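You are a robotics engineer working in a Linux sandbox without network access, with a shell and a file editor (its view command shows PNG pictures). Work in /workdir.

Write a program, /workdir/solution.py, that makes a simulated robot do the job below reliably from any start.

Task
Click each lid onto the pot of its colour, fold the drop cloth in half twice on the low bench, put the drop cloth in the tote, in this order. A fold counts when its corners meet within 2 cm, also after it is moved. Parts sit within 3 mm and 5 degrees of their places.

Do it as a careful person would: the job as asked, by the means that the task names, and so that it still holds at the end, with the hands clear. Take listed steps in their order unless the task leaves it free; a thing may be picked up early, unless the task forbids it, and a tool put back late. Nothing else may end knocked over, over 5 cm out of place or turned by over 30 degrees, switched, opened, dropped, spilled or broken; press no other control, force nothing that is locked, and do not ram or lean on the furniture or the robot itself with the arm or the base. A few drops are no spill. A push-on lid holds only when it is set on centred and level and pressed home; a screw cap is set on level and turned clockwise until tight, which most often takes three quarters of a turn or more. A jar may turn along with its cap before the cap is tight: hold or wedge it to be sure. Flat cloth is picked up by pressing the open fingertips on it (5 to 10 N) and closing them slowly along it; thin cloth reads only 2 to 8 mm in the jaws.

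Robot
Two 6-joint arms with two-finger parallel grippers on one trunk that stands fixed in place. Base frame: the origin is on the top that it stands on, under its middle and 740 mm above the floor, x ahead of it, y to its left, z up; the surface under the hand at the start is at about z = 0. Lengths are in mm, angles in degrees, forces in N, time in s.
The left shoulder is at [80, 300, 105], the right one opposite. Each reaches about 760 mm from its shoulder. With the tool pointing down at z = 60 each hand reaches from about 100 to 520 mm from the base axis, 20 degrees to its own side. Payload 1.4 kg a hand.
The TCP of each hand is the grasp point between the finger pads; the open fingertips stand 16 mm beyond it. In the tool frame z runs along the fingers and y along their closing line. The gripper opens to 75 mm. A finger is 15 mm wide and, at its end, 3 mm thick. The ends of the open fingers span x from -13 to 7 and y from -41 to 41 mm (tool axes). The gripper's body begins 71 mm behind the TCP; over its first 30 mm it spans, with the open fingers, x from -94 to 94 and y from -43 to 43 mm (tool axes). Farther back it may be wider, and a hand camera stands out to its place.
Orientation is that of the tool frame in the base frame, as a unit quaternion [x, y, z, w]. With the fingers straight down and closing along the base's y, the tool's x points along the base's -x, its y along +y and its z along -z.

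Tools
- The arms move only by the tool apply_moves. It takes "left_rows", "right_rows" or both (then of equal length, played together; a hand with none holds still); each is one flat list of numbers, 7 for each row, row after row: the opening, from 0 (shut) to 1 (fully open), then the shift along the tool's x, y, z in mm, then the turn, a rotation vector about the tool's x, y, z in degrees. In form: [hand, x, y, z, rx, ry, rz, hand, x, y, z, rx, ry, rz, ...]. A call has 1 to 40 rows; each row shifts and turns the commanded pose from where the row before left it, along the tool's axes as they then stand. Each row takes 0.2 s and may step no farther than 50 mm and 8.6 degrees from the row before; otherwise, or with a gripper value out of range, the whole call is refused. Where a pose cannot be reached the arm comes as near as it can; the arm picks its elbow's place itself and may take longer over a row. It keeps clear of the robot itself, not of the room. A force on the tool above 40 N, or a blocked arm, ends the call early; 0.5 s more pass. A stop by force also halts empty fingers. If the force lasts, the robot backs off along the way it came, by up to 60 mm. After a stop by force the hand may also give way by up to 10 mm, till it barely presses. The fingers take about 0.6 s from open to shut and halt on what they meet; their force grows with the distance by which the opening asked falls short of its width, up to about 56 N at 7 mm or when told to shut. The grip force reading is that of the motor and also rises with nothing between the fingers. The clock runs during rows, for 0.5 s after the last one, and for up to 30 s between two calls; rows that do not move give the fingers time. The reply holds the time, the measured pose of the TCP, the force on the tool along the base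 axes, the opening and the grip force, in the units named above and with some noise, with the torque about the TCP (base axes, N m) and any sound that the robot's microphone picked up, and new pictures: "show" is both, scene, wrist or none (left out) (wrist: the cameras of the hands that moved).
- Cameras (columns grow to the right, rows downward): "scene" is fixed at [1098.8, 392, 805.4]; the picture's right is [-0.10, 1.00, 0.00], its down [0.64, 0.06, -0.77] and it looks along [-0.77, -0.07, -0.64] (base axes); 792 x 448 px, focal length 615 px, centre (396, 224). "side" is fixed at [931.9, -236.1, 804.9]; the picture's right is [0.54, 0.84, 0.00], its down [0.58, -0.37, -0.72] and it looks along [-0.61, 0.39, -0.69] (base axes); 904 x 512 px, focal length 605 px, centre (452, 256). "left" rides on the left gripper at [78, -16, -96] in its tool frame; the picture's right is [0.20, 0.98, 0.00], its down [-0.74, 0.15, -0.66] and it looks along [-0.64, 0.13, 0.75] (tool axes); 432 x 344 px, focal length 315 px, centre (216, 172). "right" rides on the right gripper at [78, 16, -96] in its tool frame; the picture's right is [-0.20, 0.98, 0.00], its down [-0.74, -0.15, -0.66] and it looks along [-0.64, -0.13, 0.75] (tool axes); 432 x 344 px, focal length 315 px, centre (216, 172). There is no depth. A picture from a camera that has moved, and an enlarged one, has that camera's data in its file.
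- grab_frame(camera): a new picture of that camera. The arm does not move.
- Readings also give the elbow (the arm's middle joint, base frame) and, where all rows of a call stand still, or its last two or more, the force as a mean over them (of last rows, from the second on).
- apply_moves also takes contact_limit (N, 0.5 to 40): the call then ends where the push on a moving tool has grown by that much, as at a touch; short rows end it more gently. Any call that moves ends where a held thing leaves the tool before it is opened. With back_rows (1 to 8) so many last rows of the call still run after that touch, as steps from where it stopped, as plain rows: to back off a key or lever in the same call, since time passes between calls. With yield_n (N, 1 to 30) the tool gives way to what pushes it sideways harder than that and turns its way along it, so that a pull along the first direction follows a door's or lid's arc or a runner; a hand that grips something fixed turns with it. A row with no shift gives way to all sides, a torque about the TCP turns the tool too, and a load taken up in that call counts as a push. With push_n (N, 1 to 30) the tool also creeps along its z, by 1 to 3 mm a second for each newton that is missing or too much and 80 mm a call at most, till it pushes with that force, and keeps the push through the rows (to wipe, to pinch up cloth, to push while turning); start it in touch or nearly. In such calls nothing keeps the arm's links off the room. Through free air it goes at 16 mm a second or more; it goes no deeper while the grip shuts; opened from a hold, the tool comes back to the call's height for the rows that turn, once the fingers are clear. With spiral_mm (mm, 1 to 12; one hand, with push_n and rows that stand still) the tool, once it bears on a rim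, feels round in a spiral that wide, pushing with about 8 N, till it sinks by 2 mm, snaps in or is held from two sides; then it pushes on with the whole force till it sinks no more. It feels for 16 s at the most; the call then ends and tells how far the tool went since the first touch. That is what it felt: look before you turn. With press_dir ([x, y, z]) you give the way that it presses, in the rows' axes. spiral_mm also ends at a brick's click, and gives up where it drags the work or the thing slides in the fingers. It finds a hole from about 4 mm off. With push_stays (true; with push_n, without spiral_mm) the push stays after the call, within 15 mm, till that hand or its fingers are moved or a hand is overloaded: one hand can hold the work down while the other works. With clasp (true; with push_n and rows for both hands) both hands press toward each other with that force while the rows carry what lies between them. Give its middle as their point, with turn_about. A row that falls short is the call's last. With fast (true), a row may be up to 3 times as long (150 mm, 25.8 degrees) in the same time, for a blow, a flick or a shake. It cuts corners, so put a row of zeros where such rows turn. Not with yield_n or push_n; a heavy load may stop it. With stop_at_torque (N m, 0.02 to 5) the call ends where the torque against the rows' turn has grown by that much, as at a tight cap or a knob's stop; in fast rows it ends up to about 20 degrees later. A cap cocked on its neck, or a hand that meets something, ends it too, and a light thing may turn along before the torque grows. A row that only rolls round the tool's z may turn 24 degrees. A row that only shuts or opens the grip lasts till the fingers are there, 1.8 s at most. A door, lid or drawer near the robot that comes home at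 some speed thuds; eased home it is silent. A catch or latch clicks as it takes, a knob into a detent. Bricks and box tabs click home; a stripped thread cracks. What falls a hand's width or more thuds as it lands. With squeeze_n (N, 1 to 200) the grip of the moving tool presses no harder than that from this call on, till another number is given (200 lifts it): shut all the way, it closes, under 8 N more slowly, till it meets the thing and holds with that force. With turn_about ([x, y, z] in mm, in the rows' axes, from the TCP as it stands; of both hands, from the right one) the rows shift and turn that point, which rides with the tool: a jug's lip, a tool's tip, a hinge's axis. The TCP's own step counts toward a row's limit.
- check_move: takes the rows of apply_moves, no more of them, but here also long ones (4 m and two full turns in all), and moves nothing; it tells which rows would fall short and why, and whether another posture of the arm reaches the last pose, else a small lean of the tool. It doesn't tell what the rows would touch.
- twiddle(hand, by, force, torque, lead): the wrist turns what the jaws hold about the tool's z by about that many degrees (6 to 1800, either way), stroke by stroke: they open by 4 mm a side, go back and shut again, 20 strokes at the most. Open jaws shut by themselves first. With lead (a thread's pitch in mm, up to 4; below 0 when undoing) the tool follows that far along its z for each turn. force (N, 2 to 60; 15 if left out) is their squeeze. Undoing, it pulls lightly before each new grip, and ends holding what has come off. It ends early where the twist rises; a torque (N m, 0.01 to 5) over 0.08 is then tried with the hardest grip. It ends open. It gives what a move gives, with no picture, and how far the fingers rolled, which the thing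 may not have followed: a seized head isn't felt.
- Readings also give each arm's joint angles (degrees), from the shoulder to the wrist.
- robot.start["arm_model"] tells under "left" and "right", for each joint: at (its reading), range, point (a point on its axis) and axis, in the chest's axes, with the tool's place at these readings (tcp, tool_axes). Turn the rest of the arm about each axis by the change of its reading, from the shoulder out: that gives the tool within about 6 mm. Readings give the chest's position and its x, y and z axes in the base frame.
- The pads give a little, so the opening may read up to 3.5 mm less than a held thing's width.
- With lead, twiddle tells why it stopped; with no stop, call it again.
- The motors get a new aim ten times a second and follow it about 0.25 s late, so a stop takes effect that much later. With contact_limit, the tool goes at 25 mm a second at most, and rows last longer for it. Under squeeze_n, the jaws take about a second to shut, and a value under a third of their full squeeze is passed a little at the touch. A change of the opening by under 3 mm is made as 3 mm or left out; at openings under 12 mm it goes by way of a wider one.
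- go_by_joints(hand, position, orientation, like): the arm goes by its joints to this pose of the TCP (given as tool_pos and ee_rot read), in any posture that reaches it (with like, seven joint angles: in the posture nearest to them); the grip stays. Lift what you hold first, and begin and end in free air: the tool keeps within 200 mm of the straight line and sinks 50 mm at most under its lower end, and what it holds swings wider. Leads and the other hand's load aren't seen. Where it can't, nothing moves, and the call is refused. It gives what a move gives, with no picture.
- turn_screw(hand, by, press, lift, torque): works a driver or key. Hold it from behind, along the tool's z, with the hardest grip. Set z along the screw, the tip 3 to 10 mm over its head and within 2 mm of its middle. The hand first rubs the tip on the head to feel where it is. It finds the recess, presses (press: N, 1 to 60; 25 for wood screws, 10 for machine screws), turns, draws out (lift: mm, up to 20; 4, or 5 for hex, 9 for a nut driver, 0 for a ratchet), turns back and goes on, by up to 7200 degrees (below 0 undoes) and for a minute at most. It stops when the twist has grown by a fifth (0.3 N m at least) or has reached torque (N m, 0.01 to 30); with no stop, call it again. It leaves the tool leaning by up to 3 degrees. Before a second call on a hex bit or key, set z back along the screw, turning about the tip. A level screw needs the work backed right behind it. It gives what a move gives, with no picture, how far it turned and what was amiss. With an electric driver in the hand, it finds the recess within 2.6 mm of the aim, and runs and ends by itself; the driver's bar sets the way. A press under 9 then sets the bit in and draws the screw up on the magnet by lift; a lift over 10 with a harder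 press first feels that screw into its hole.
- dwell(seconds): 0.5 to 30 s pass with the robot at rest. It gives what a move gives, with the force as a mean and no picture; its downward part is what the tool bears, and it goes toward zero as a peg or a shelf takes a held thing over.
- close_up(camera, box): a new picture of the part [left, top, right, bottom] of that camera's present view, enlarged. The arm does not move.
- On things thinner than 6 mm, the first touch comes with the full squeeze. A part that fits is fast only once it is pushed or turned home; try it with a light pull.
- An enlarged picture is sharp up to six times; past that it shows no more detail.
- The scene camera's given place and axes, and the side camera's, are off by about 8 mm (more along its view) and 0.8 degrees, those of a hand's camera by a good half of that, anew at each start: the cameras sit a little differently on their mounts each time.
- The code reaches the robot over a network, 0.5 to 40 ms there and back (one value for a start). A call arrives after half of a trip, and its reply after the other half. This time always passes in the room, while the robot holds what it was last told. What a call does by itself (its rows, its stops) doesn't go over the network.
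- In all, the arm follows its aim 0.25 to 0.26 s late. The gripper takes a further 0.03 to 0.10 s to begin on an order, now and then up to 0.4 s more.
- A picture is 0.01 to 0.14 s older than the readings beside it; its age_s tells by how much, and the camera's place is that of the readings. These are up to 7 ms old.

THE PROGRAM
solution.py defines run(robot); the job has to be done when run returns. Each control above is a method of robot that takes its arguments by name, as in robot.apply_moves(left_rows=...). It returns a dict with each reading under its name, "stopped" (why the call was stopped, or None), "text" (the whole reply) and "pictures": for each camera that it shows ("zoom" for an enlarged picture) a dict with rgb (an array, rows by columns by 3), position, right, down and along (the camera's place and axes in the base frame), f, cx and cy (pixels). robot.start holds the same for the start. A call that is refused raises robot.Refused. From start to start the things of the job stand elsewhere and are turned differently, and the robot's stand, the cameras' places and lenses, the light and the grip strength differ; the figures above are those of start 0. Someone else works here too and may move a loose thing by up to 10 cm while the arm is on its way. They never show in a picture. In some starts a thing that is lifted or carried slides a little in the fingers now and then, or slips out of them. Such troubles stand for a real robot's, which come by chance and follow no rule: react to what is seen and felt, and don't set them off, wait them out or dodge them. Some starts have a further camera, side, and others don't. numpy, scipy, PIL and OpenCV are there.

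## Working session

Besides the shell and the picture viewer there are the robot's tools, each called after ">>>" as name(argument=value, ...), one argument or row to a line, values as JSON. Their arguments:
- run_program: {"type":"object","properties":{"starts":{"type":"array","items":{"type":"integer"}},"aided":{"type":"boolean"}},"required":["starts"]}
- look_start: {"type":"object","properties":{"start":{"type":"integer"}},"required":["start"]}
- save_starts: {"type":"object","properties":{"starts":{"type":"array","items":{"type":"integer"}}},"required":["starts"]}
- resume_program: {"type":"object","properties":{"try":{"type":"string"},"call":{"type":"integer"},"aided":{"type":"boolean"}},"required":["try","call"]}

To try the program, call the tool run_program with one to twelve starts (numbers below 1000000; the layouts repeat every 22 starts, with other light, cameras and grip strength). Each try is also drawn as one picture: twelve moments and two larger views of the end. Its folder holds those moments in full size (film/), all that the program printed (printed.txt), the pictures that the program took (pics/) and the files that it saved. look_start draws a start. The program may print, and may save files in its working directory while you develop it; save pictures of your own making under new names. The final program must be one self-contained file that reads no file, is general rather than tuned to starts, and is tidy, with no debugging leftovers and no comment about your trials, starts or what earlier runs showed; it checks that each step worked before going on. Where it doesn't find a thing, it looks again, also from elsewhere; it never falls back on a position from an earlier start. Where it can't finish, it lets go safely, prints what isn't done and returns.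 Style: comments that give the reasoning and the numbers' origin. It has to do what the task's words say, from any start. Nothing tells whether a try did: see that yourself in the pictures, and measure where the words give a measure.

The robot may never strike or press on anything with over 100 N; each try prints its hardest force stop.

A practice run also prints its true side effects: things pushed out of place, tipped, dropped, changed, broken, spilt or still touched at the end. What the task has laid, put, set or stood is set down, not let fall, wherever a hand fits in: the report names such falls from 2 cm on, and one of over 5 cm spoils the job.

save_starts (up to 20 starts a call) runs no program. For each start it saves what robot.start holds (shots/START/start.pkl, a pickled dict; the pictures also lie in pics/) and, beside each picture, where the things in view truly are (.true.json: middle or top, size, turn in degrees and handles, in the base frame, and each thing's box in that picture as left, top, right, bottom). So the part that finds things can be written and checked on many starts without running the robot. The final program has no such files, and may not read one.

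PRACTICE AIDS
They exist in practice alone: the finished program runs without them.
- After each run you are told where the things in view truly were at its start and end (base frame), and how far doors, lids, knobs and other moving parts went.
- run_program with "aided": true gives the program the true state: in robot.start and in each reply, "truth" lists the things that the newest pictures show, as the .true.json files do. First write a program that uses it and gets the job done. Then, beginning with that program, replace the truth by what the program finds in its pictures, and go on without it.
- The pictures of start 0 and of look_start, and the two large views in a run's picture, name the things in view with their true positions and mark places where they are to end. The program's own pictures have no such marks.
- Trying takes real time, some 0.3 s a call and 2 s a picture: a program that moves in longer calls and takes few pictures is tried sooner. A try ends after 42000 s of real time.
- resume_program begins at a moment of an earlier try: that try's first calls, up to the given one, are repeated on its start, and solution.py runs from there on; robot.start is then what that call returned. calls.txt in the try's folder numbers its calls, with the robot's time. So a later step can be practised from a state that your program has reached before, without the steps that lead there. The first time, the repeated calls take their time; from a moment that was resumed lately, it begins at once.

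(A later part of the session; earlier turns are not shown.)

>>> run_program(
  starts=[111,113,115,118,121,122,124,127,129,131],
)

```text
start 111: the program ran to its end; ended at 1649 s after 964 calls; force stops 0; side effects: none; picture: runs/123_start111/film.png
truly, at the start (base frame, mm): pot lid middle [505.0, -539.0, 19.0], turned 90.0 degrees; pot lid middle [585.0, -539.0, 19.0], turned 90.0 degrees; pot lid middle [345.0, -539.0, 19.0], turned 90.0 degrees; pot lid middle [425.0, -539.0, 19.0], turned 90.0 degrees; drop cloth middle [443.0, -222.0, 27.0], its own corners [[358.0, -126.0, 1.0], [416.0, -224.0, 1.0], [367.0, -324.0, 6.0], [522.0, -225.0, 1.0]], 15% lying open; low bench top [300.0, -120.0, 0.0], turned 90.0 degrees; tote top [486.0, 257.0, 4.0], turned 76.0 degrees; tote middle [486.0, 257.0, 30.0], turned 76.0 degrees; paint pot board middle [465.0, -485.0, 9.0], turned 90.0 degrees; paint pot strip middle [465.0, -449.0, 33.0], turned 90.0 degrees; small spray bottle middle [-240.0, -700.0, 272.0], turned -90.0 degrees
truly, at the end (base frame, mm): pot lid middle [361.0, -449.0, 53.0], turned 72.0 degrees; pot lid middle [431.0, -448.0, 53.0], turned 87.0 degrees; pot lid middle [501.0, -447.0, 53.0], turned 112.0 degrees; pot lid middle [571.0, -446.0, 53.0], turned 66.0 degrees; drop cloth middle [520.0, 268.0, 10.0], its own corners [[391.0, 174.0, 5.0], [400.0, 209.0, 7.0], [401.0, 210.0, 5.0], [400.0, 201.0, 17.0]], 26% lying open; low bench top [300.0, -120.0, 0.0], turned 90.0 degrees; tote top [486.0, 257.0, 4.0], turned 76.0 degrees; tote middle [486.0, 257.0, 30.0], turned 76.0 degrees; paint pot strip middle [466.0, -447.0, 33.0], turned 91.0 degrees; paint pot board middle [466.0, -483.0, 9.0], turned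 91.0 degrees
Done.

start 113: the program ran to its end; ended at 1409 s after 807 calls; force stops 0; side effects: none; picture: runs/123_start113/film.png
truly, at the start (base frame, mm): pot lid middle [405.0, -189.0, 19.0], turned 90.0 degrees; pot lid middle [518.0, -195.0, 19.0], turned 2.0 degrees; pot lid middle [245.0, -189.0, 19.0], turned 90.0 degrees; pot lid middle [325.0, -189.0, 19.0], turned 90.0 degrees; drop cloth middle [356.0, 240.0, 28.0], its own corners [[283.0, 351.0, 3.0], [321.0, 251.0, 1.0], [266.0, 138.0, 6.0], [431.0, 228.0, 33.0]], 15% lying open; low bench top [200.0, 230.0, 0.0], turned 90.0 degrees; tote top [373.0, 594.0, 4.0], turned 106.0 degrees; paint pot board middle [365.0, -135.0, 9.0], turned 90.0 degrees; paint pot strip middle [365.0, -99.0, 33.0], turned 90.0 degrees; tote middle [373.0, 594.0, 30.0], turned 106.0 degrees
truly, at the end (base frame, mm): pot lid middle [260.0, -100.0, 53.0], turned 112.0 degrees; pot lid middle [330.0, -100.0, 53.0], turned 11.0 degrees; pot lid middle [400.0, -100.0, 53.0], turned 91.0 degrees; pot lid middle [470.0, -99.0, 53.0], turned 92.0 degrees; drop cloth middle [366.0, 596.0, 8.0], its own corners [[488.0, 540.0, 15.0], [494.0, 527.0, 12.0], [490.0, 522.0, 11.0], [488.0, 517.0, 10.0]], 26% lying open; low bench top [200.0, 230.0, 0.0], turned 90.0 degrees; tote top [373.0, 594.0, 4.0], turned 106.0 degrees; tote middle [373.0, 594.0, 30.0], turned 106.0 degrees
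Done.

start 115: the program ran to its end; ended at 1643 s after 914 calls; force stops 0; side effects: none; picture: runs/123_start115/film.png
truly, at the start (base frame, mm): pot lid middle [505.0, -539.0, 19.0], turned 90.0 degrees; pot lid middle [586.0, -557.0, 19.0], turned 135.0 degrees; pot lid middle [345.0, -539.0, 19.0], turned 90.0 degrees; pot lid middle [421.0, -521.0, 19.0], turned -107.0 degrees; drop cloth middle [438.0, -233.0, 30.0], its own corners [[352.0, -122.0, 1.0], [426.0, -219.0, 1.0], [387.0, -317.0, 6.0], [508.0, -224.0, 25.0]], 15% lying open; low bench top [300.0, -120.0, 0.0], turned 90.0 degrees; tote top [507.0, 243.0, 4.0], turned 88.0 degrees; tote middle [507.0, 243.0, 30.0], turned 88.0 degrees; paint pot board middle [465.0, -485.0, 9.0], turned 90.0 degrees; paint pot strip middle [465.0, -449.0, 33.0], turned 90.0 degrees; wax pad middle [-280.0, -520.0, 175.0]; small spray bottle middle [-240.0, -700.0, 272.0], turned -90.0 degrees
truly, at the end (base frame, mm): pot lid middle [360.0, -449.0, 53.0], turned 90.0 degrees; pot lid middle [430.0, -449.0, 53.0], turned 139.0 degrees; pot lid middle [500.0, -449.0, 53.0], turned 109.0 degrees; pot lid middle [570.0, -449.0, 53.0], turned -60.0 degrees; drop cloth middle [526.0, 270.0, 8.0], its own corners [[414.0, 190.0, 25.0], [407.0, 188.0, 6.0], [411.0, 180.0, 5.0], [416.0, 188.0, 8.0]], 25% lying open; low bench top [300.0, -120.0, 0.0], turned 90.0 degrees; tote top [507.0, 243.0, 4.0], turned 88.0 degrees; tote middle [507.0, 243.0, 30.0], turned 88.0 degrees; paint pot strip middle [465.0, -449.0, 33.0], turned 90.0 degrees; paint pot board middle [465.0, -485.0, 9.0], turned 90.0 degrees
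Not done: the cloth's corners are not seen to meet

start 118: the program ran to its end; ended at 2242 s after 1231 calls; force stops 0; side effects: none; picture: runs/123_start118/film.png
truly, at the start (base frame, mm): pot lid middle [505.0, -539.0, 19.0], turned 90.0 degrees; pot lid middle [602.0, -572.0, 15.0], turned 88.0 degrees; pot lid middle [319.0, -562.0, 15.0], turned 156.0 degrees; pot lid middle [430.0, -554.0, 19.0], turned 142.0 degrees; drop cloth middle [401.0, -165.0, 30.0], its own corners [[333.0, -51.0, 1.0], [374.0, -166.0, 1.0], [329.0, -241.0, 1.0], [474.0, -176.0, 1.0]], 15% lying open; low bench top [300.0, -120.0, 0.0], turned 90.0 degrees; tote top [492.0, 191.0, 4.0], turned 97.0 degrees; tote middle [492.0, 191.0, 30.0], turned 97.0 degrees; paint pot board middle [465.0, -485.0, 9.0], turned 90.0 degrees; paint pot strip middle [465.0, -449.0, 33.0], turned 90.0 degrees
truly, at the end (base frame, mm): pot lid middle [358.0, -458.0, 53.0], turned 92.0 degrees; pot lid middle [428.0, -456.0, 53.0], turned 104.0 degrees; pot lid middle [498.0, -453.0, 53.0], turned -111.0 degrees; pot lid middle [568.0, -451.0, 53.0], turned 143.0 degrees; drop cloth middle [422.0, -166.0, 2.0], its own corners [[267.0, -28.0, 1.0], [350.0, -362.0, 1.0], [347.0, -361.0, 2.0], [267.0, -29.0, 13.0]], 50% lying open; low bench top [300.0, -120.0, 0.0], turned 90.0 degrees; tote top [492.0, 193.0, 4.0], turned 97.0 degrees; tote middle [492.0, 193.0, 30.0], turned 97.0 degrees; paint pot strip middle [463.0, -454.0, 33.0], turned 92.0 degrees
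Not done: the cloth is not folded and stowed: the cloth was not carried through: stopped in row 3 (left hand): the held thing left the tool; the commanded pose is now the measured one

start 121: the program ran to its end; ended at 2292 s after 1322 calls; force stops 0; side effects: none; picture: runs/123_start121/film.png
truly, at the start (base frame, mm): pot lid middle [455.0, -189.0, 19.0], turned 90.0 degrees; pot lid middle [559.0, -176.0, 19.0], turned 25.0 degrees; pot lid middle [285.0, -186.0, 19.0], turned 28.0 degrees; pot lid middle [375.0, -189.0, 19.0], turned 90.0 degrees; drop cloth middle [388.0, 212.0, 31.0], its own corners [[333.0, 333.0, 1.0], [369.0, 225.0, 1.0], [303.0, 134.0, 1.0], [454.0, 202.0, 34.0]], 14% lying open; low bench top [250.0, 230.0, 0.0], turned 90.0 degrees; tote top [390.0, 640.0, 4.0], turned 82.0 degrees; paint pot board middle [415.0, -135.0, 9.0], turned 90.0 degrees; paint pot strip middle [415.0, -99.0, 33.0], turned 90.0 degrees; tote middle [390.0, 640.0, 30.0], turned 82.0 degrees
truly, at the end (base frame, mm): pot lid middle [309.0, -100.0, 53.0], turned 113.0 degrees; pot lid middle [379.0, -99.0, 53.0], turned 35.0 degrees; pot lid middle [449.0, -99.0, 53.0], turned 29.0 degrees; pot lid middle [519.0, -98.0, 53.0], turned 93.0 degrees; drop cloth middle [399.0, 667.0, 10.0], its own corners [[495.0, 566.0, 5.0], [499.0, 579.0, 10.0], [504.0, 569.0, 9.0], [493.0, 568.0, 9.0]], 25% lying open; low bench top [250.0, 230.0, 0.0], turned 90.0 degrees; tote top [390.0, 640.0, 4.0], turned 82.0 degrees; tote middle [390.0, 640.0, 30.0], turned 82.0 degrees
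Done.

start 122: the program ran to its end; ended at 3553 s after 2104 calls; force stops 0; side effects: none; picture: runs/123_start122/film.png
truly, at the start (base frame, mm): pot lid middle [455.0, -189.0, 19.0], turned 90.0 degrees; pot lid middle [535.0, -189.0, 19.0], turned 90.0 degrees; pot lid middle [299.0, -173.0, 19.0], turned 7.0 degrees; pot lid middle [375.0, -189.0, 19.0], turned 90.0 degrees; drop cloth middle [375.0, 181.0, 33.0], its own corners [[307.0, 289.0, 1.0], [373.0, 190.0, 1.0], [319.0, 65.0, 5.0], [405.0, 191.0, 61.0]], 16% lying open; low bench top [250.0, 230.0, 0.0], turned 90.0 degrees; tote top [399.0, 645.0, 4.0], turned 72.0 degrees; paint pot board middle [415.0, -135.0, 9.0], turned 90.0 degrees; paint pot strip middle [415.0, -99.0, 33.0], turned 90.0 degrees; tote middle [399.0, 645.0, 30.0], turned 72.0 degrees
truly, at the end (base frame, mm): pot lid middle [310.0, -99.0, 53.0], turned 100.0 degrees; pot lid middle [380.0, -99.0, 53.0], turned 107.0 degrees; pot lid middle [450.0, -99.0, 53.0], turned -13.0 degrees; pot lid middle [520.0, -98.0, 53.0], turned 92.0 degrees; drop cloth middle [506.0, -191.0, 39.0], its own corners [[427.0, -187.0, 16.0], [517.0, -142.0, 70.0], [426.0, -192.0, 37.0], [471.0, -188.0, 38.0]], 16% lying open; low bench top [250.0, 230.0, 0.0], turned 90.0 degrees; tote top [399.0, 645.0, 4.0], turned 72.0 degrees; tote middle [399.0, 645.0, 30.0], turned 72.0 degrees
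solution.py:1454: RuntimeWarning: divide by zero encountered in divide
  return np.median(inside / wall) < 0.82
Not done: the cloth is not folded and stowed: no end of the cloth is to be had

start 124: the program ran to its end; ended at 1076 s after 640 calls; force stops 0; side effects: none; picture: runs/123_start124/film.png
truly, at the start (base frame, mm): pot lid middle [505.0, -539.0, 19.0], turned 90.0 degrees; pot lid middle [606.0, -557.0, 17.0], turned -102.0 degrees; pot lid middle [336.0, -526.0, 19.0], turned 15.0 degrees; pot lid middle [433.0, -523.0, 19.0], turned -173.0 degrees; drop cloth middle [376.0, -151.0, 23.0], its own corners [[318.0, -49.0, 7.0], [354.0, -150.0, 1.0], [272.0, -235.0, 1.0], [443.0, -167.0, 43.0]], 15% lying open; low bench top [300.0, -120.0, 0.0], turned 90.0 degrees; tote top [470.0, 280.0, 4.0], turned 91.0 degrees; tote middle [470.0, 280.0, 30.0], turned 91.0 degrees; paint pot board middle [465.0, -485.0, 9.0], turned 90.0 degrees; paint pot strip middle [465.0, -449.0, 33.0], turned 90.0 degrees
truly, at the end (base frame, mm): pot lid middle [359.0, -450.0, 53.0], turned 90.0 degrees; pot lid middle [429.0, -450.0, 53.0], turned -112.0 degrees; pot lid middle [499.0, -450.0, 53.0], turned 35.0 degrees; pot lid middle [569.0, -450.0, 53.0], turned -132.0 degrees; drop cloth middle [483.0, 314.0, 11.0], its own corners [[369.0, 232.0, 11.0], [369.0, 231.0, 10.0], [369.0, 230.0, 6.0], [369.0, 237.0, 19.0]], 24% lying open; low bench top [300.0, -120.0, 0.0], turned 90.0 degrees; tote top [470.0, 280.0, 4.0], turned 91.0 degrees; tote middle [470.0, 280.0, 30.0], turned 91.0 degrees; paint pot strip middle [464.0, -450.0, 33.0], turned 90.0 degrees; paint pot board middle [465.0, -485.0, 9.0], turned 90.0 degrees
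Done.

start 127: the program ran to its end; ended at 2118 s after 1195 calls; force stops 0; side effects: none; picture: runs/123_start127/film.png
truly, at the start (base frame, mm): pot lid middle [428.0, -139.0, 19.0], turned -176.0 degrees; pot lid middle [510.0, -170.0, 14.0], turned -101.0 degrees; pot lid middle [245.0, -139.0, 19.0], turned 90.0 degrees; pot lid middle [325.0, -139.0, 19.0], turned 90.0 degrees; drop cloth middle [365.0, 275.0, 27.0], its own corners [[297.0, 402.0, 3.0], [343.0, 276.0, 1.0], [294.0, 160.0, 2.0], [469.0, 260.0, 1.0]], 16% lying open; low bench top [200.0, 280.0, 0.0], turned 90.0 degrees; tote top [380.0, 607.0, 4.0], turned 80.0 degrees; paint pot board middle [365.0, -85.0, 9.0], turned 90.0 degrees; paint pot strip middle [365.0, -49.0, 33.0], turned 90.0 degrees; tote middle [380.0, 607.0, 30.0], turned 80.0 degrees
truly, at the end (base frame, mm): pot lid middle [261.0, -49.0, 53.0], turned -154.0 degrees; pot lid middle [331.0, -49.0, 53.0], turned -21.0 degrees; pot lid middle [401.0, -48.0, 53.0], turned 89.0 degrees; pot lid middle [471.0, -48.0, 53.0], turned 91.0 degrees; drop cloth middle [375.0, 642.0, 11.0], its own corners [[469.0, 563.0, 5.0], [486.0, 580.0, 6.0], [487.0, 553.0, 8.0], [471.0, 563.0, 7.0]], 26% lying open; low bench top [200.0, 280.0, 0.0], turned 90.0 degrees; tote top [383.0, 607.0, 4.0], turned 80.0 degrees; tote middle [383.0, 607.0, 30.0], turned 80.0 degrees
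Not done: the cloth's corners are not seen to meet

start 129: the program ran to its end; ended at 1762 s after 990 calls; force stops 0; side effects: none; picture: runs/123_start129/film.png
truly, at the start (base frame, mm): pot lid middle [409.0, -248.0, 19.0], turned 120.0 degrees; pot lid middle [485.0, -239.0, 19.0], turned 90.0 degrees; pot lid middle [245.0, -239.0, 19.0], turned 90.0 degrees; pot lid middle [320.0, -264.0, 19.0], turned -15.0 degrees; drop cloth middle [352.0, 167.0, 27.0], its own corners [[292.0, 277.0, 1.0], [335.0, 172.0, 1.0], [292.0, 75.0, 1.0], [402.0, 119.0, 53.0]], 15% lying open; low bench top [200.0, 180.0, 0.0], turned 90.0 degrees; tote top [400.0, 551.0, 4.0], turned 109.0 degrees; paint pot board middle [365.0, -185.0, 9.0], turned 90.0 degrees; paint pot strip middle [365.0, -149.0, 33.0], turned 90.0 degrees; tote middle [400.0, 551.0, 30.0], turned 109.0 degrees
truly, at the end (base frame, mm): pot lid middle [260.0, -150.0, 53.0], turned 139.0 degrees; pot lid middle [330.0, -150.0, 53.0], turned 107.0 degrees; pot lid middle [400.0, -150.0, 53.0], turned 100.0 degrees; pot lid middle [470.0, -149.0, 53.0], turned -4.0 degrees; drop cloth middle [375.0, 604.0, 16.0], its own corners [[506.0, 598.0, 18.0], [483.0, 570.0, 24.0], [494.0, 573.0, 13.0], [505.0, 603.0, 5.0]], 21% lying open; low bench top [200.0, 180.0, 0.0], turned 90.0 degrees; tote top [400.0, 551.0, 4.0], turned 109.0 degrees; tote middle [400.0, 551.0, 30.0], turned 109.0 degrees; paint pot board middle [365.0, -185.0, 9.0], turned 90.0 degrees; paint pot strip middle [365.0, -150.0, 33.0], turned 90.0 degrees
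Not done: the cloth's corners are not seen to meet

start 131: the program ran to its end; ended at 2094 s after 1125 calls; force stops 0; side effects: none; picture: runs/123_start131/film.png
truly, at the start (base frame, mm): pot lid middle [401.0, -106.0, 19.0], turned 87.0 degrees; pot lid middle [485.0, -89.0, 19.0], turned 90.0 degrees; pot lid middle [227.0, -117.0, 16.0], turned 175.0 degrees; pot lid middle [326.0, -111.0, 19.0], turned 165.0 degrees; drop cloth middle [410.0, 323.0, 29.0], its own corners [[339.0, 427.0, 1.0], [394.0, 326.0, 1.0], [334.0, 236.0, 14.0], [493.0, 317.0, 1.0]], 14% lying open; low bench top [200.0, 330.0, 0.0], turned 90.0 degrees; tote top [347.0, 678.0, 4.0], turned 86.0 degrees; paint pot board middle [365.0, -35.0, 9.0], turned 90.0 degrees; paint pot strip middle [365.0, 1.0, 33.0], turned 90.0 degrees; tote middle [347.0, 678.0, 30.0], turned 86.0 degrees
truly, at the end (base frame, mm): pot lid middle [259.0, 0.0, 53.0], turned 109.0 degrees; pot lid middle [329.0, 0.0, 53.0], turned 111.0 degrees; pot lid middle [399.0, 0.0, 53.0], turned 167.0 degrees; pot lid middle [469.0, 0.0, 53.0], turned 165.0 degrees; drop cloth middle [511.0, 235.0, 20.0], its own corners [[453.0, 144.0, 1.0], [454.0, 310.0, 22.0], [565.0, 387.0, 9.0], [512.0, 130.0, 16.0]], 18% lying open; low bench top [200.0, 330.0, 0.0], turned 90.0 degrees; tote top [347.0, 678.0, 4.0], turned 86.0 degrees; paint pot strip middle [364.0, 0.0, 33.0], turned 90.0 degrees; tote middle [347.0, 678.0, 30.0], turned 86.0 degrees; paint pot board middle [365.0, -35.0, 9.0], turned 90.0 degrees
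Not done: the cloth is not folded and stowed: no corner of the cloth lies flat
```

```bash
cd /workdir; cp bak/solution_final_123.py solution.py
```

```text
(no output)
```

```bash
cd /workdir/dev; cat > lastz.py <<'E'
import glob,json,cv2,numpy as np,sys
from cam import sheet
ims=[]
for st in (111,113,115,127,129):
    Z=[]
    for f in sorted(glob.glob('/workdir/runs/123_start%d/pics/*_zoom.json'%st),key=lambda f:int(f.split('/')[-1].split('_')[0])):
        j=json.load(open(f))
        if j['position'][2]<450 and int(f.split('/')[-1].split('_')[0])>350: Z.append(f)
    print(st,[f.split('/')[-1].split('_')[0] for f in Z])
    row=[]
    for f in Z[-6:]:
        im=cv2.resize(cv2.imread(f[:-4]+'png')[...,::-1],(300,270)).copy();cv2.putText(im,'%d:%s'%(st,f.split('/')[-1].split('_')[0]),(3,14),0,.5,(255,0,255),1);row.append(im)
    ims+=[np.zeros((270,300,3),np.uint8)]*(6-len(row))+row
sheet(ims,6,'/workdir/view/a.png')
E
python3 lastz.py; ls /workdir/runs/123_start111 /workdir/runs/123_start111/pics | tail -8; cat $(ls /workdir/runs/123_start111/pics/*zoom.json | tail -1) | tr -d ' \n' | cut -c1-400
```

```text
111 ['714', '719', '786', '835', '852', '900', '916', '1021']
113 ['648', '653', '742', '756', '773', '832', '845', '865']
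115 ['796', '801', '872', '886', '903', '918', '935', '973']
127 ['483', '488', '555', '590', '608', '643', '663', '978', '983', '1053', '1065', '1082', '1106', '1123', '1225', '1239', '1258']
129 ['710', '715', '781', '794', '810', '822', '840', '852', '870', '907', '924', '959', '976', '988', '1006', '1053']
983_zoom.json
983_zoom.png
992_zoom.json
992_zoom.png
993_zoom.json
993_zoom.png
997_left.json
997_left.png
{"position":[1242.7,129.8,694.5],"right":[-0.2344,0.9722,0.0],"down":[0.5531,0.1333,-0.8223],"along":[-0.7994,-0.1927,-0.569],"f":1475.9,"cx":552.7,"cy":121.7,"age_s":0.029}
```

View /workdir/view/a.png

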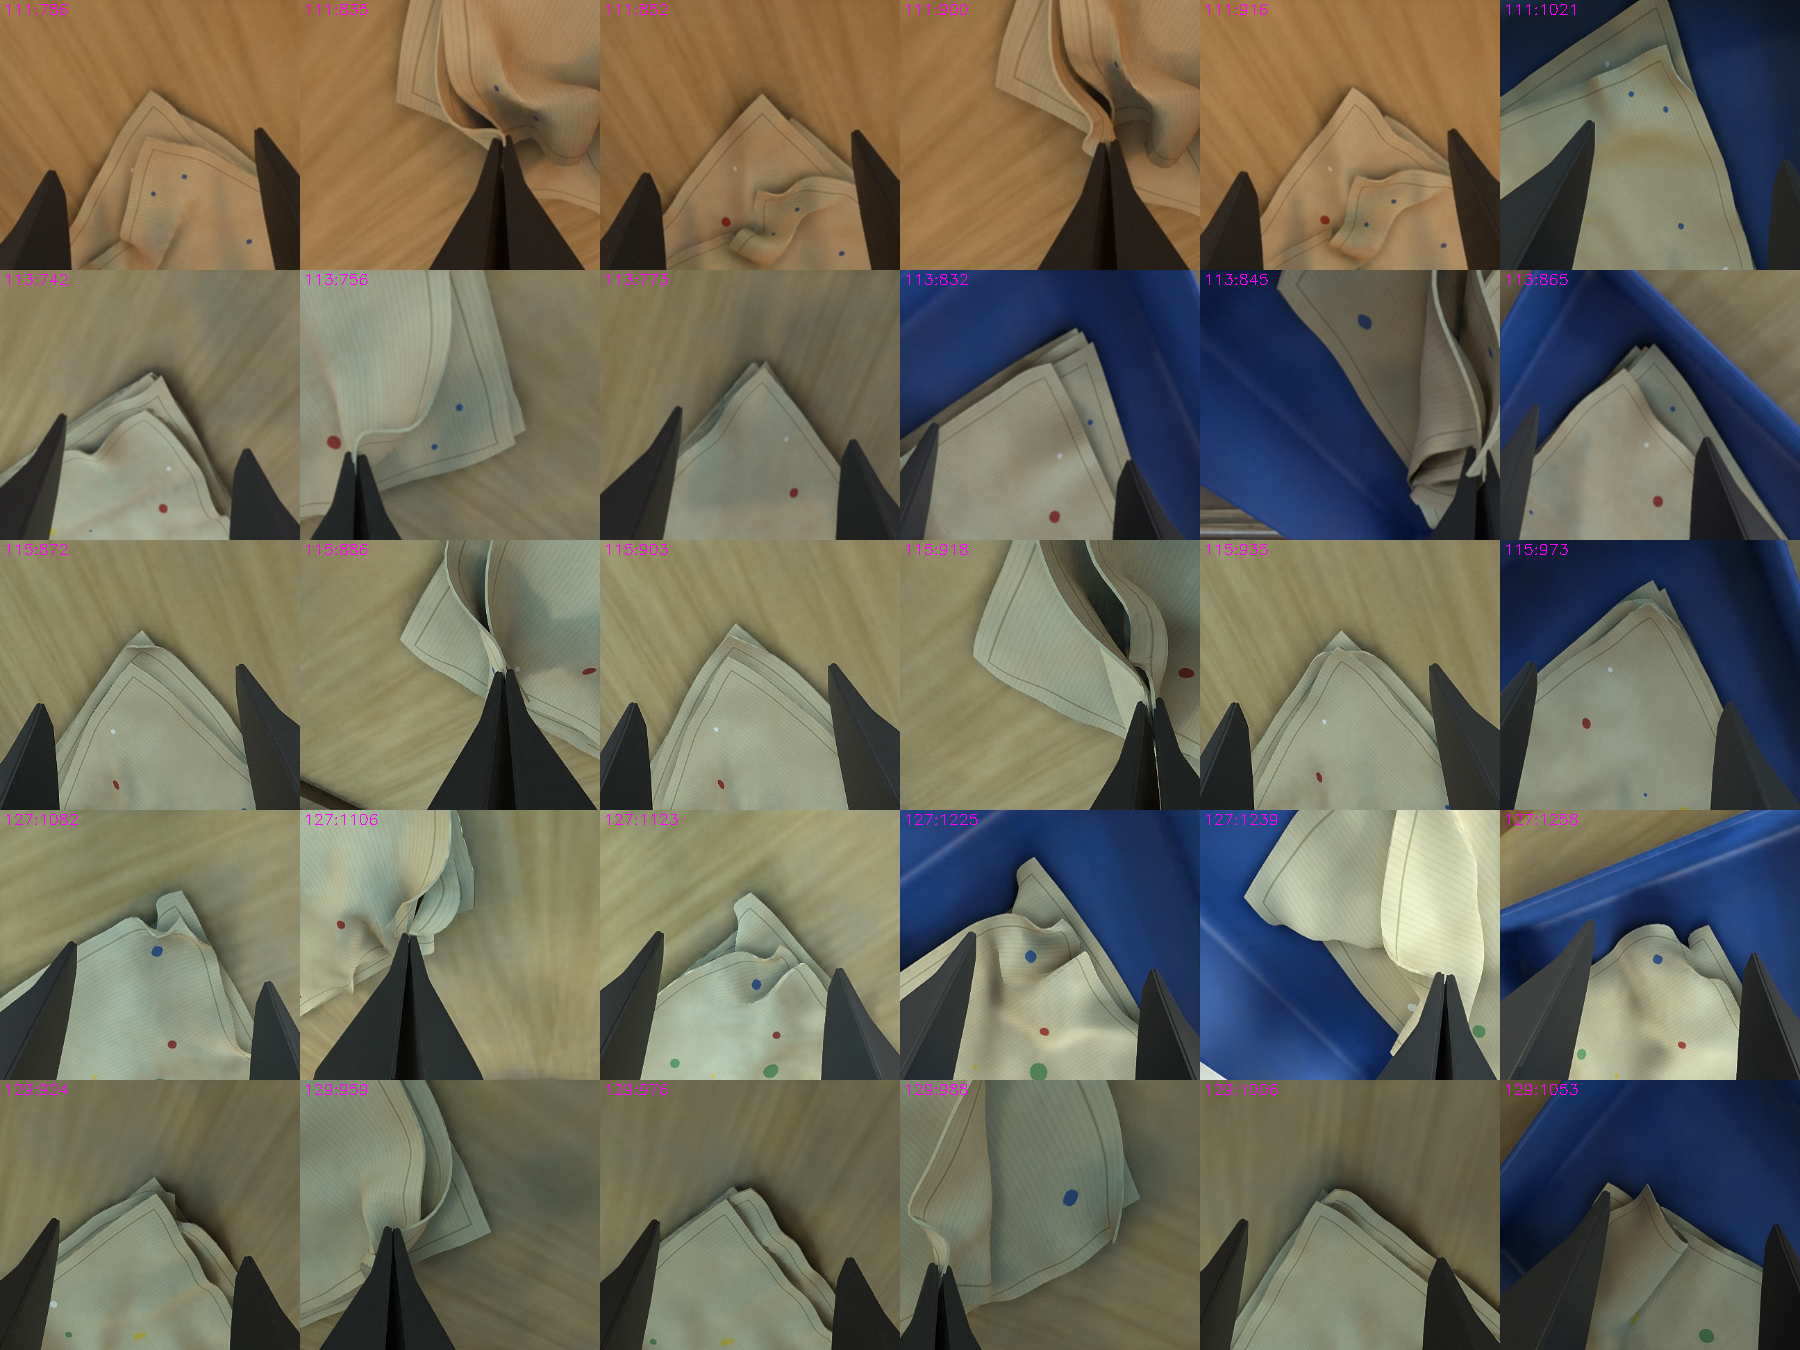

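View /workdir/runs/123_start122/film.png

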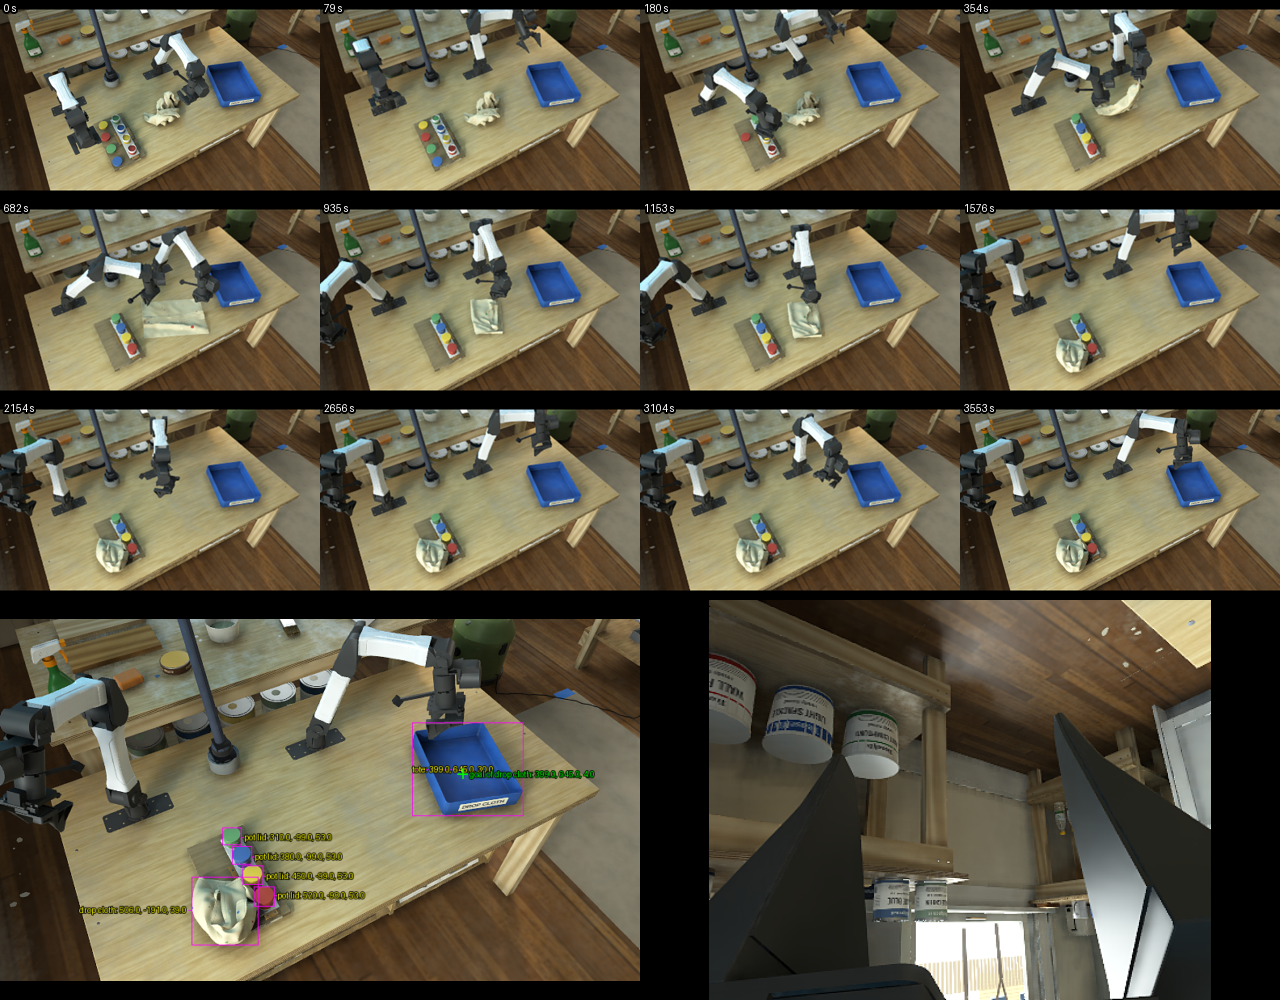

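```bash
cd /workdir/dev; awk '$2>1150 && $2<1600' ../runs/123_start122/calls.txt | awk 'NR==1||$3!="apply_moves"{printf "%s:%s:%s ",$1,$2,substr($3,1,5)}' | cut -c1-900; echo; cat > seq122.py <<'E'
import glob,json,cv2,numpy as np
from cam import sheet
F=sorted(glob.glob('/workdir/runs/123_start122/pics/*.png'),key=lambda f:int(f.split('/')[-1].split('_')[0]));ims=[]
for f in F:
    n=int(f.split('/')[-1].split('_')[0])
    if 715<n<960 and len(ims)<40:
        j=json.load(open(f[:-3]+'json'));im=cv2.resize(cv2.imread(f)[...,::-1],(225,170)).copy();cv2.putText(im,f.split('/')[-1][:5]+str([int(x) for x in j['position']]),(3,14),0,.42,(255,0,255),1);ims.append(im)
sheet(ims,8,'/workdir/view/a.png')
E
python3 seq122.py; cd ..; grep -n "def read_layers" -A42 src/g_chart.py | cut -c1-150; grep -n "^class Shot" -A62 src/c_sight.py | cut -c1-130 | grep -v '^\d*-$' | grep -n "def \|sees\|hidden"; grep -n "def sees" -A10 src/c_sight.py | cut -c1-140; sed -n 1440,1455p solution.py
```

```text
659:1150.6:s 660:1151.9:s 661:1153.3:s 662:1154.2:s 663:1154.2:s 664:1154.3:s 665:1163.5:s 666:1167.2:s 667:1170.0:s 668:1174.2:s 669:1175.1:s 670:1178.8:s 671:1179.6:s 672:1181.2:s 673:1181.9:s 674:1183.1:s 675:1184.6:s 676:1185.4:s 677:1187.4:s 678:1188.8:s 679:1190.3:s 680:1191.4:s 681:1195.0:s 682:1195.9:s 683:1200.2:s 684:1205.8:s 685:1207.3:s 686:1208.9:s 687:1210.5:s 688:1212.2:s 689:1213.8:s 690:1215.2:s 691:1216.6:s 692:1218.0:s 693:1219.4:s 694:1220.8:s 695:1222.2:s 696:1223.6:s 697:1227.4:s 698:1233.7:s 699:1236.8:s 700:1239.2:s 701:1240.7:s 702:1241.9:s 703:1242.8:s 704:1246.4:s 705:1247.1:s 706:1248.3:s 707:1249.7:s 708:1250.4:s 709:1251.6:s 710:1253.5:s 711:1254.3:s 712:1255.3:s 713:1257.0:s 714:1257.8:s 715:1258.9:s 716:1261.3:s 717:1262.0:s 718:1262.3:s 719:1262.3:s 720:1273.4:s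 721:1277.8:s 722:1281.6:s 723:1284.4:s 724:1288.4:s 725:1289.2:s 726:1293.0:s 727:1293.7:s 728

277:    def read_layers(self, stack):
278-        """Notes the corners that show in a steep view of a stack."""
279-        stack.top, stack.tips, stack.tuck = self.top_corner(stack), self.tips(stack), 0.0
280-        if stack.top is not None:
281-            bend, ways = self.bend(stack), stack.tips - stack.top
282-            # A tip that is tucked under lies a third farther in than its bend. One that does not
283-            # show stands up, which takes it as far from the others as 5 mm would.
284-            stack.tuck = 1.35 * bend or 5.0 * (norm(ways).min() > 5)
285-            # The ends of a bend, and creases, look like tips.
286-            false = (ways @ along(stack.inward) > max(bend - 3, 5)) & ((ways @ stack.edges.T).min(1) > -4)
287-            tips = stack.top_tip[None] if false.all() else stack.tips[~false]
288-            # A lower tip right on the outermost corner's edge may be only the end of a bend, with
289-            # the true one tucked in toward the middle. Far off it is a mere wave.
290-            off, on = np.sort((tips - stack.outermost(tips)) @ stack.edges.T).T
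291-            doubtful = (np.abs(off) < 3.5) & (on > 10) & (norm(tips - stack.top) > 5)
292-            tucked = stack.outermost(tips) + np.outer(on, along(stack.inward))
293-            stack.tips = np.where(doubtful[:, None], (tips + tucked) / 2, tips)[~doubtful | (on < 30)]
294-
295-    def best_fits(self, apexes, headings, blunt):
296-        """The four best corners with their apex in this mask."""
297-        every = max(1, round((2 + blunt / 20) / self.step))
298-        places = self.places[::every, ::every][apexes[::every, ::every]]
299-        fits = self.corner_fits(places, headings, blunt + np.arange(7, 40, 4))
300-        found = []
301-        while fits.size and fits.max() > 0.45 and len(found) < 4:
302-            way, k = np.unravel_index(fits.argmax(), fits.shape)
303-            found.append(self.refine(Corner(places[k], headings[way], blunt)))
304-            fits[:, norm(places - places[k]) < 22] = 0
305-        return found
306-
307-    def corners(self, near, reach, inward, spread):
308-        """The corners within reach of a place that face about this way, the best first."""
309-        cloth = (self.cloth > 0.5).astype(np.uint8)
310-        rim = cv2.morphologyEx(cloth, cv2.MORPH_GRADIENT, np.ones((5, 5), np.uint8)) > 0
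311-        outside = np.minimum(cv2.distanceTransform(1 - cloth, cv2.DIST_L2, 3), 99) * self.step
312-        within = self.seen & (norm((self.places - near)[..., :2]) < reach)
313-        headings = inward + np.arange(-spread, spread + DEG, 8 * DEG)
314-        found = self.best_fits(within & rim, headings, 0)
315-        for corner in self.best_fits(within & (outside > 4) & (outside < 24), headings, 22):
316-            corner.place += (self.at(outside, corner.place[None]) - 3) * along(corner.inward)
317-            if corner.flat and corner.square and all(norm(corner.place - other.place) > 25
318-                                                     for other in found if other.flat):
319-                found.append(corner)
4:47-    def __init__(self, picture):
6:49-        self.hidden = np.zeros(self.rgb.shape[:2], np.uint8)
10:53-    def scores(self):
15:58-    def tints(self):
19:62-    def hide(self, centres, radii, parts):
27:70-                cv2.fillConvexPoly(self.hidden, cv2.convexHull(pixels), 1)
29:72-    def sees(self, points):
30:73-        return self.shows(points) & (self.sample(self.hidden, points) == 0)
34:77-    def __init__(self, picture, errors, arms):
42:85-    def update(self):
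53:96-    def __init__(self, picture, arm, other):
72:    def sees(self, points):
73-        return self.shows(points) & (self.sample(self.hidden, points) == 0)
74-
75-
76-class FixedShot(Shot):
77-    def __init__(self, picture, errors, arms):
78-        super().__init__(picture)
79-        self.errors = errors
80-        self.update()
81-        for arm in arms:
82-            centres, radii = arm.bulk(arm.q)
# The lids
# ----------------------------------------------------------------------------

LID_JAW = 64.0  # 7 mm of air on each side of a lid, and still clear of its neighbours
RIM = BOARD_TOP + Pot.HEIGHT
SINK = 7.0  # a centred lid drops this far over the rim; the snap is one more mm
MOST_LEAN = 47 * DEG  # a hand that leans more has its camera too low to see the lid from above
TURNING_LEAN = 37 * DEG  # from more than this, the hand can lean back by a quarter turn


def lies_upside_down(shot, lid):
    """Then the inside is about half as bright as the 3 mm of its wall round it."""
    wall, inside = (shot.sample(shot.rgb.sum(2) + 12.0, lid.place + (radius * RING + Lid.HEIGHT * UP) @ lid.axes.T)
                    for radius in (Lid.RADIUS - 1.6, Lid.RADIUS - 5.3))
    return np.median(inside / wall) < 0.82
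grep: warning: stray \ before d
```

View /workdir/view/a.png

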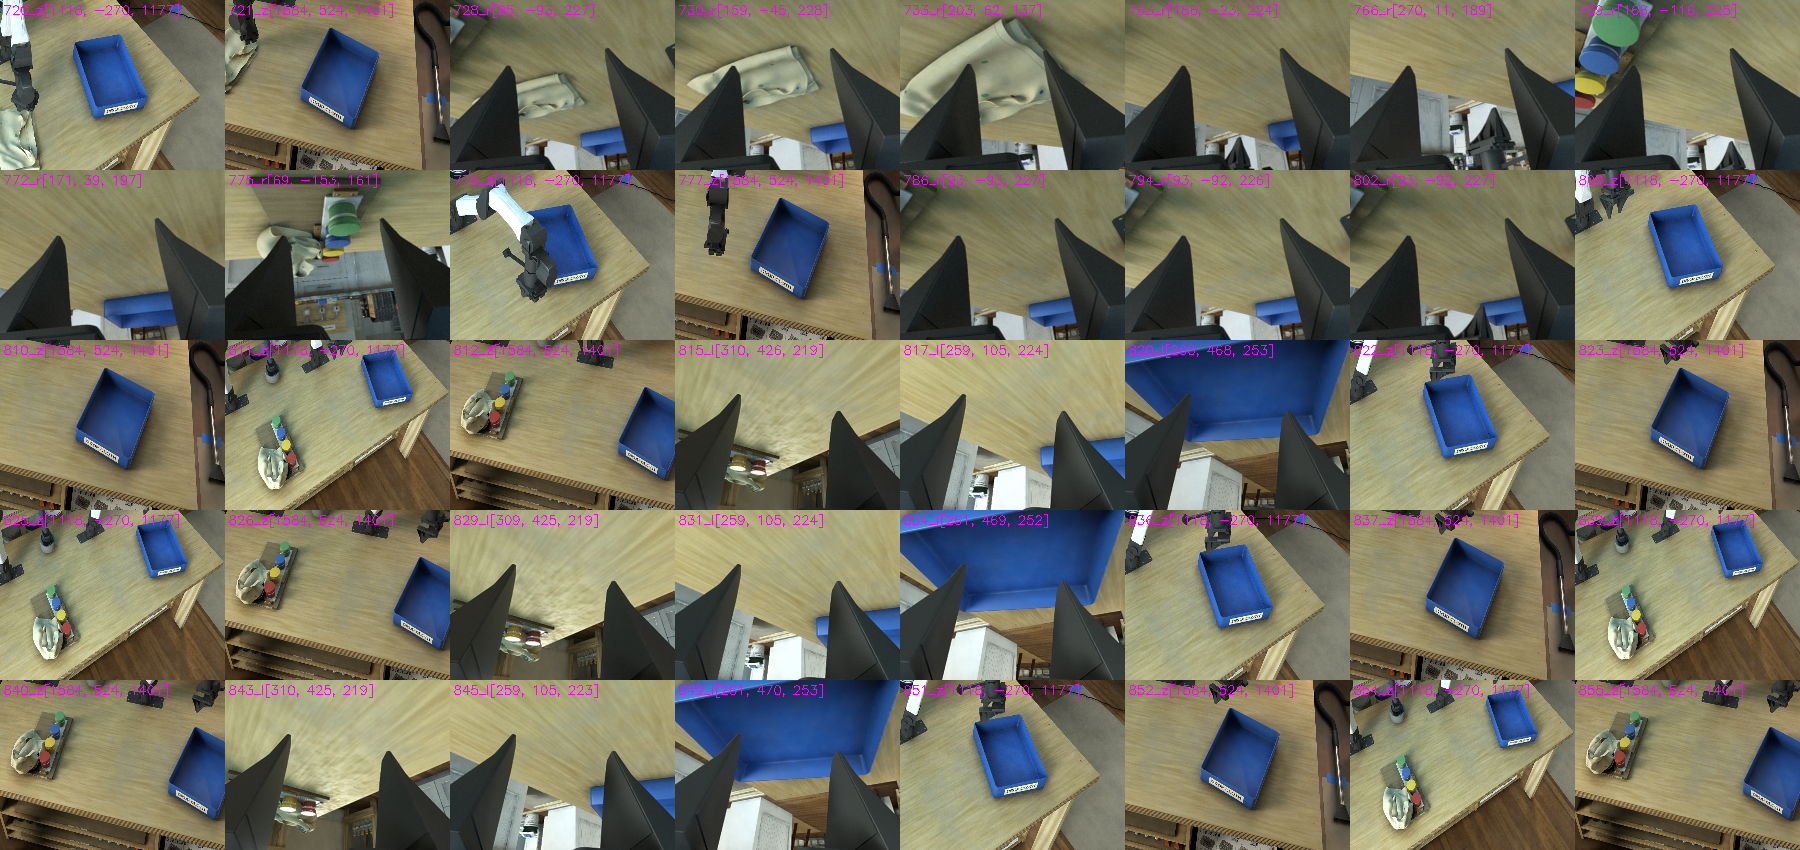

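```bash
cd /workdir; grep -n "BOARD_TOP *=\|BOARD_TOP," src/*.py | head -3 | cut -c1-150; grep -n "def from_board" -A5 src/*.py | cut -c1-170; grep -n "def board_pose" -B6 -A10 src/d_survey.py | cut -c1-150; grep -n "def shows" -A6 src/c_sight.py | cut -c1-140; cd dev; cat > rm.py <<'E'
import os;os.environ['QUIET']='1'
from kept import *
import json
lib.note=lambda *a:None
def shot(st,n,kind='zoom'):
    f='/workdir/runs/123_start%d/pics/%03d_%s'%(st,n,kind);j=json.load(open(f+'.json'));s=lib.Shot.__new__(lib.Shot)
    s.rgb=cv2.imread(f+'.png')[...,::-1].copy();s.place=np.array(j['position']);s.axes=np.array([j['right'],j['down'],j['along']]);s.f=j['f'];s.centre=np.array([j['cx'],j['cy']]);s.size=np.array(s.rgb.shape[1::-1]);s.hidden=np.zeros(s.rgb.shape[:2],np.uint8);return s
def last(st):
    return max(int(f.split('/')[-1].split('_')[0]) for f in glob.glob('/workdir/runs/123_start%d/pics/*_zoom.json'%st) if json.load(open(f))['position'][2]<450)
if __name__=='__main__':
  ims=[]
  for st,p,inw in((111,(393,180),35),(113,(492,520),148),(115,(408,182),42),(121,(502,568),128),(124,(368,230),45)):
    s=shot(st,last(st));c=lib.Chart(s,np.r_[p,0.],110,lambda q:np.full(q.shape[:-1],99.),.5,13.8,True)
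    k=c.stack(lib.Corner(np.r_[p,0.],inw*lib.DEG),45);im=s.rgb.copy()
    if k:
        k=c.stack(k,15) or k;c.read_layers(k);k.under=k.under[:0];R=lib.turn(2,k.inward)
        print(st,'gap %.1f spread %.1f tuck %.1f'%(k.gap,lib.spread_of(k.rest),k.tuck),'top',None if k.top is None else (k.top@R)[:2],'tips',(k.tips@R)[:,:2].round().tolist(),'ring',s.sees(k.place+12*lib.RING[::6]+[0,0,13]).all())
        for t in k.tips: cv2.circle(im,tuple(map(int,s.pixel(k.place+t+[0,0,13]))),3,(255,0,0),-1)
        if k.top is not None: cv2.circle(im,tuple(map(int,s.pixel(k.place+k.top+[0,0,13]))),3,(0,255,0),-1)
    ims.append(label(cv2.resize(im,(500,450)),str(st)))
  sheet(ims,3,'/workdir/view/a.png')
E
python3 rm.py
```

```text
src/c_sight.py:162:BOARD_TOP = 12.0
src/c_sight.py:168:    LEVELS = (BOARD_TOP, 0.0, 50.0)  # on the board, on the bench, on the pots
src/c_sight.py:192:    LEVELS = (BOARD_TOP,)
src/e_lids.py:246:    def from_board(self, points):
src/e_lids.py-247-        """How far these places lie from the board, which is 310 by 170 mm."""
src/e_lids.py-248-        return box_distance(points, *self.board_pose, [155, 85, 999])
src/e_lids.py-249-
src/e_lids.py-250-    def draw_nearer(self, lid):
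src/e_lids.py-251-        """Slides a lid that the jaws cannot take by a fingertip: toward easy reach, and out from
370-        self.find_lids(list({s.shot: None for s in self.sightings}))
371-        if self.pots and self.lids:
372-            self.lid_side = unit(np.median([lid.place for lid in self.lids.values()], 0)
373-                                 - np.mean([pot.place for pot in self.pots.values()], 0))
374-
375-    @property
376:    def board_pose(self):
377-        """The board's middle and yaw. The pots stand in a row along it, 36 mm off its middle,
378-        and the lids lie on the other side."""
379-        places = at_height([body.place for body in {**self.pots, **self.capped}.values()] or [self.board], 0)
380-        if len(places) < len(HUES):
381-            return self.board, 0.0
382-        row = np.linalg.svd(places - places.mean(0))[2][0]
383-        across = np.cross(UP, row)
384-        return places.mean(0) + 36 * np.sign(across @ self.lid_side) * across, heading(row)
385-
386-    def look_again(self, arm):
111 gap 0.6 spread 0.0 tuck 0.0 top [21.2  9.2] tips [[21.0, 10.0]] ring False
113 gap 24.1 spread 12.2 tuck 0.0 top [ 19.4 -14.5] tips [[4.0, 4.0], [6.0, -8.0], [19.0, -14.0]] ring True
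115 gap 16.3 spread 0.0 tuck 5.0 top [13.4  0.7] tips [[2.0, -2.0]] ring True
121 gap 13.6 spread 10.6 tuck 14.9 top [ 5.3 -1.8] tips [[8.0, -4.0], [9.0, 6.0]] ring True
124 gap 7.1 spread 0.0 tuck 0.0 top [9.2 3.5] tips [[3.0, -0.0], [8.0, 5.0]] ring True
```

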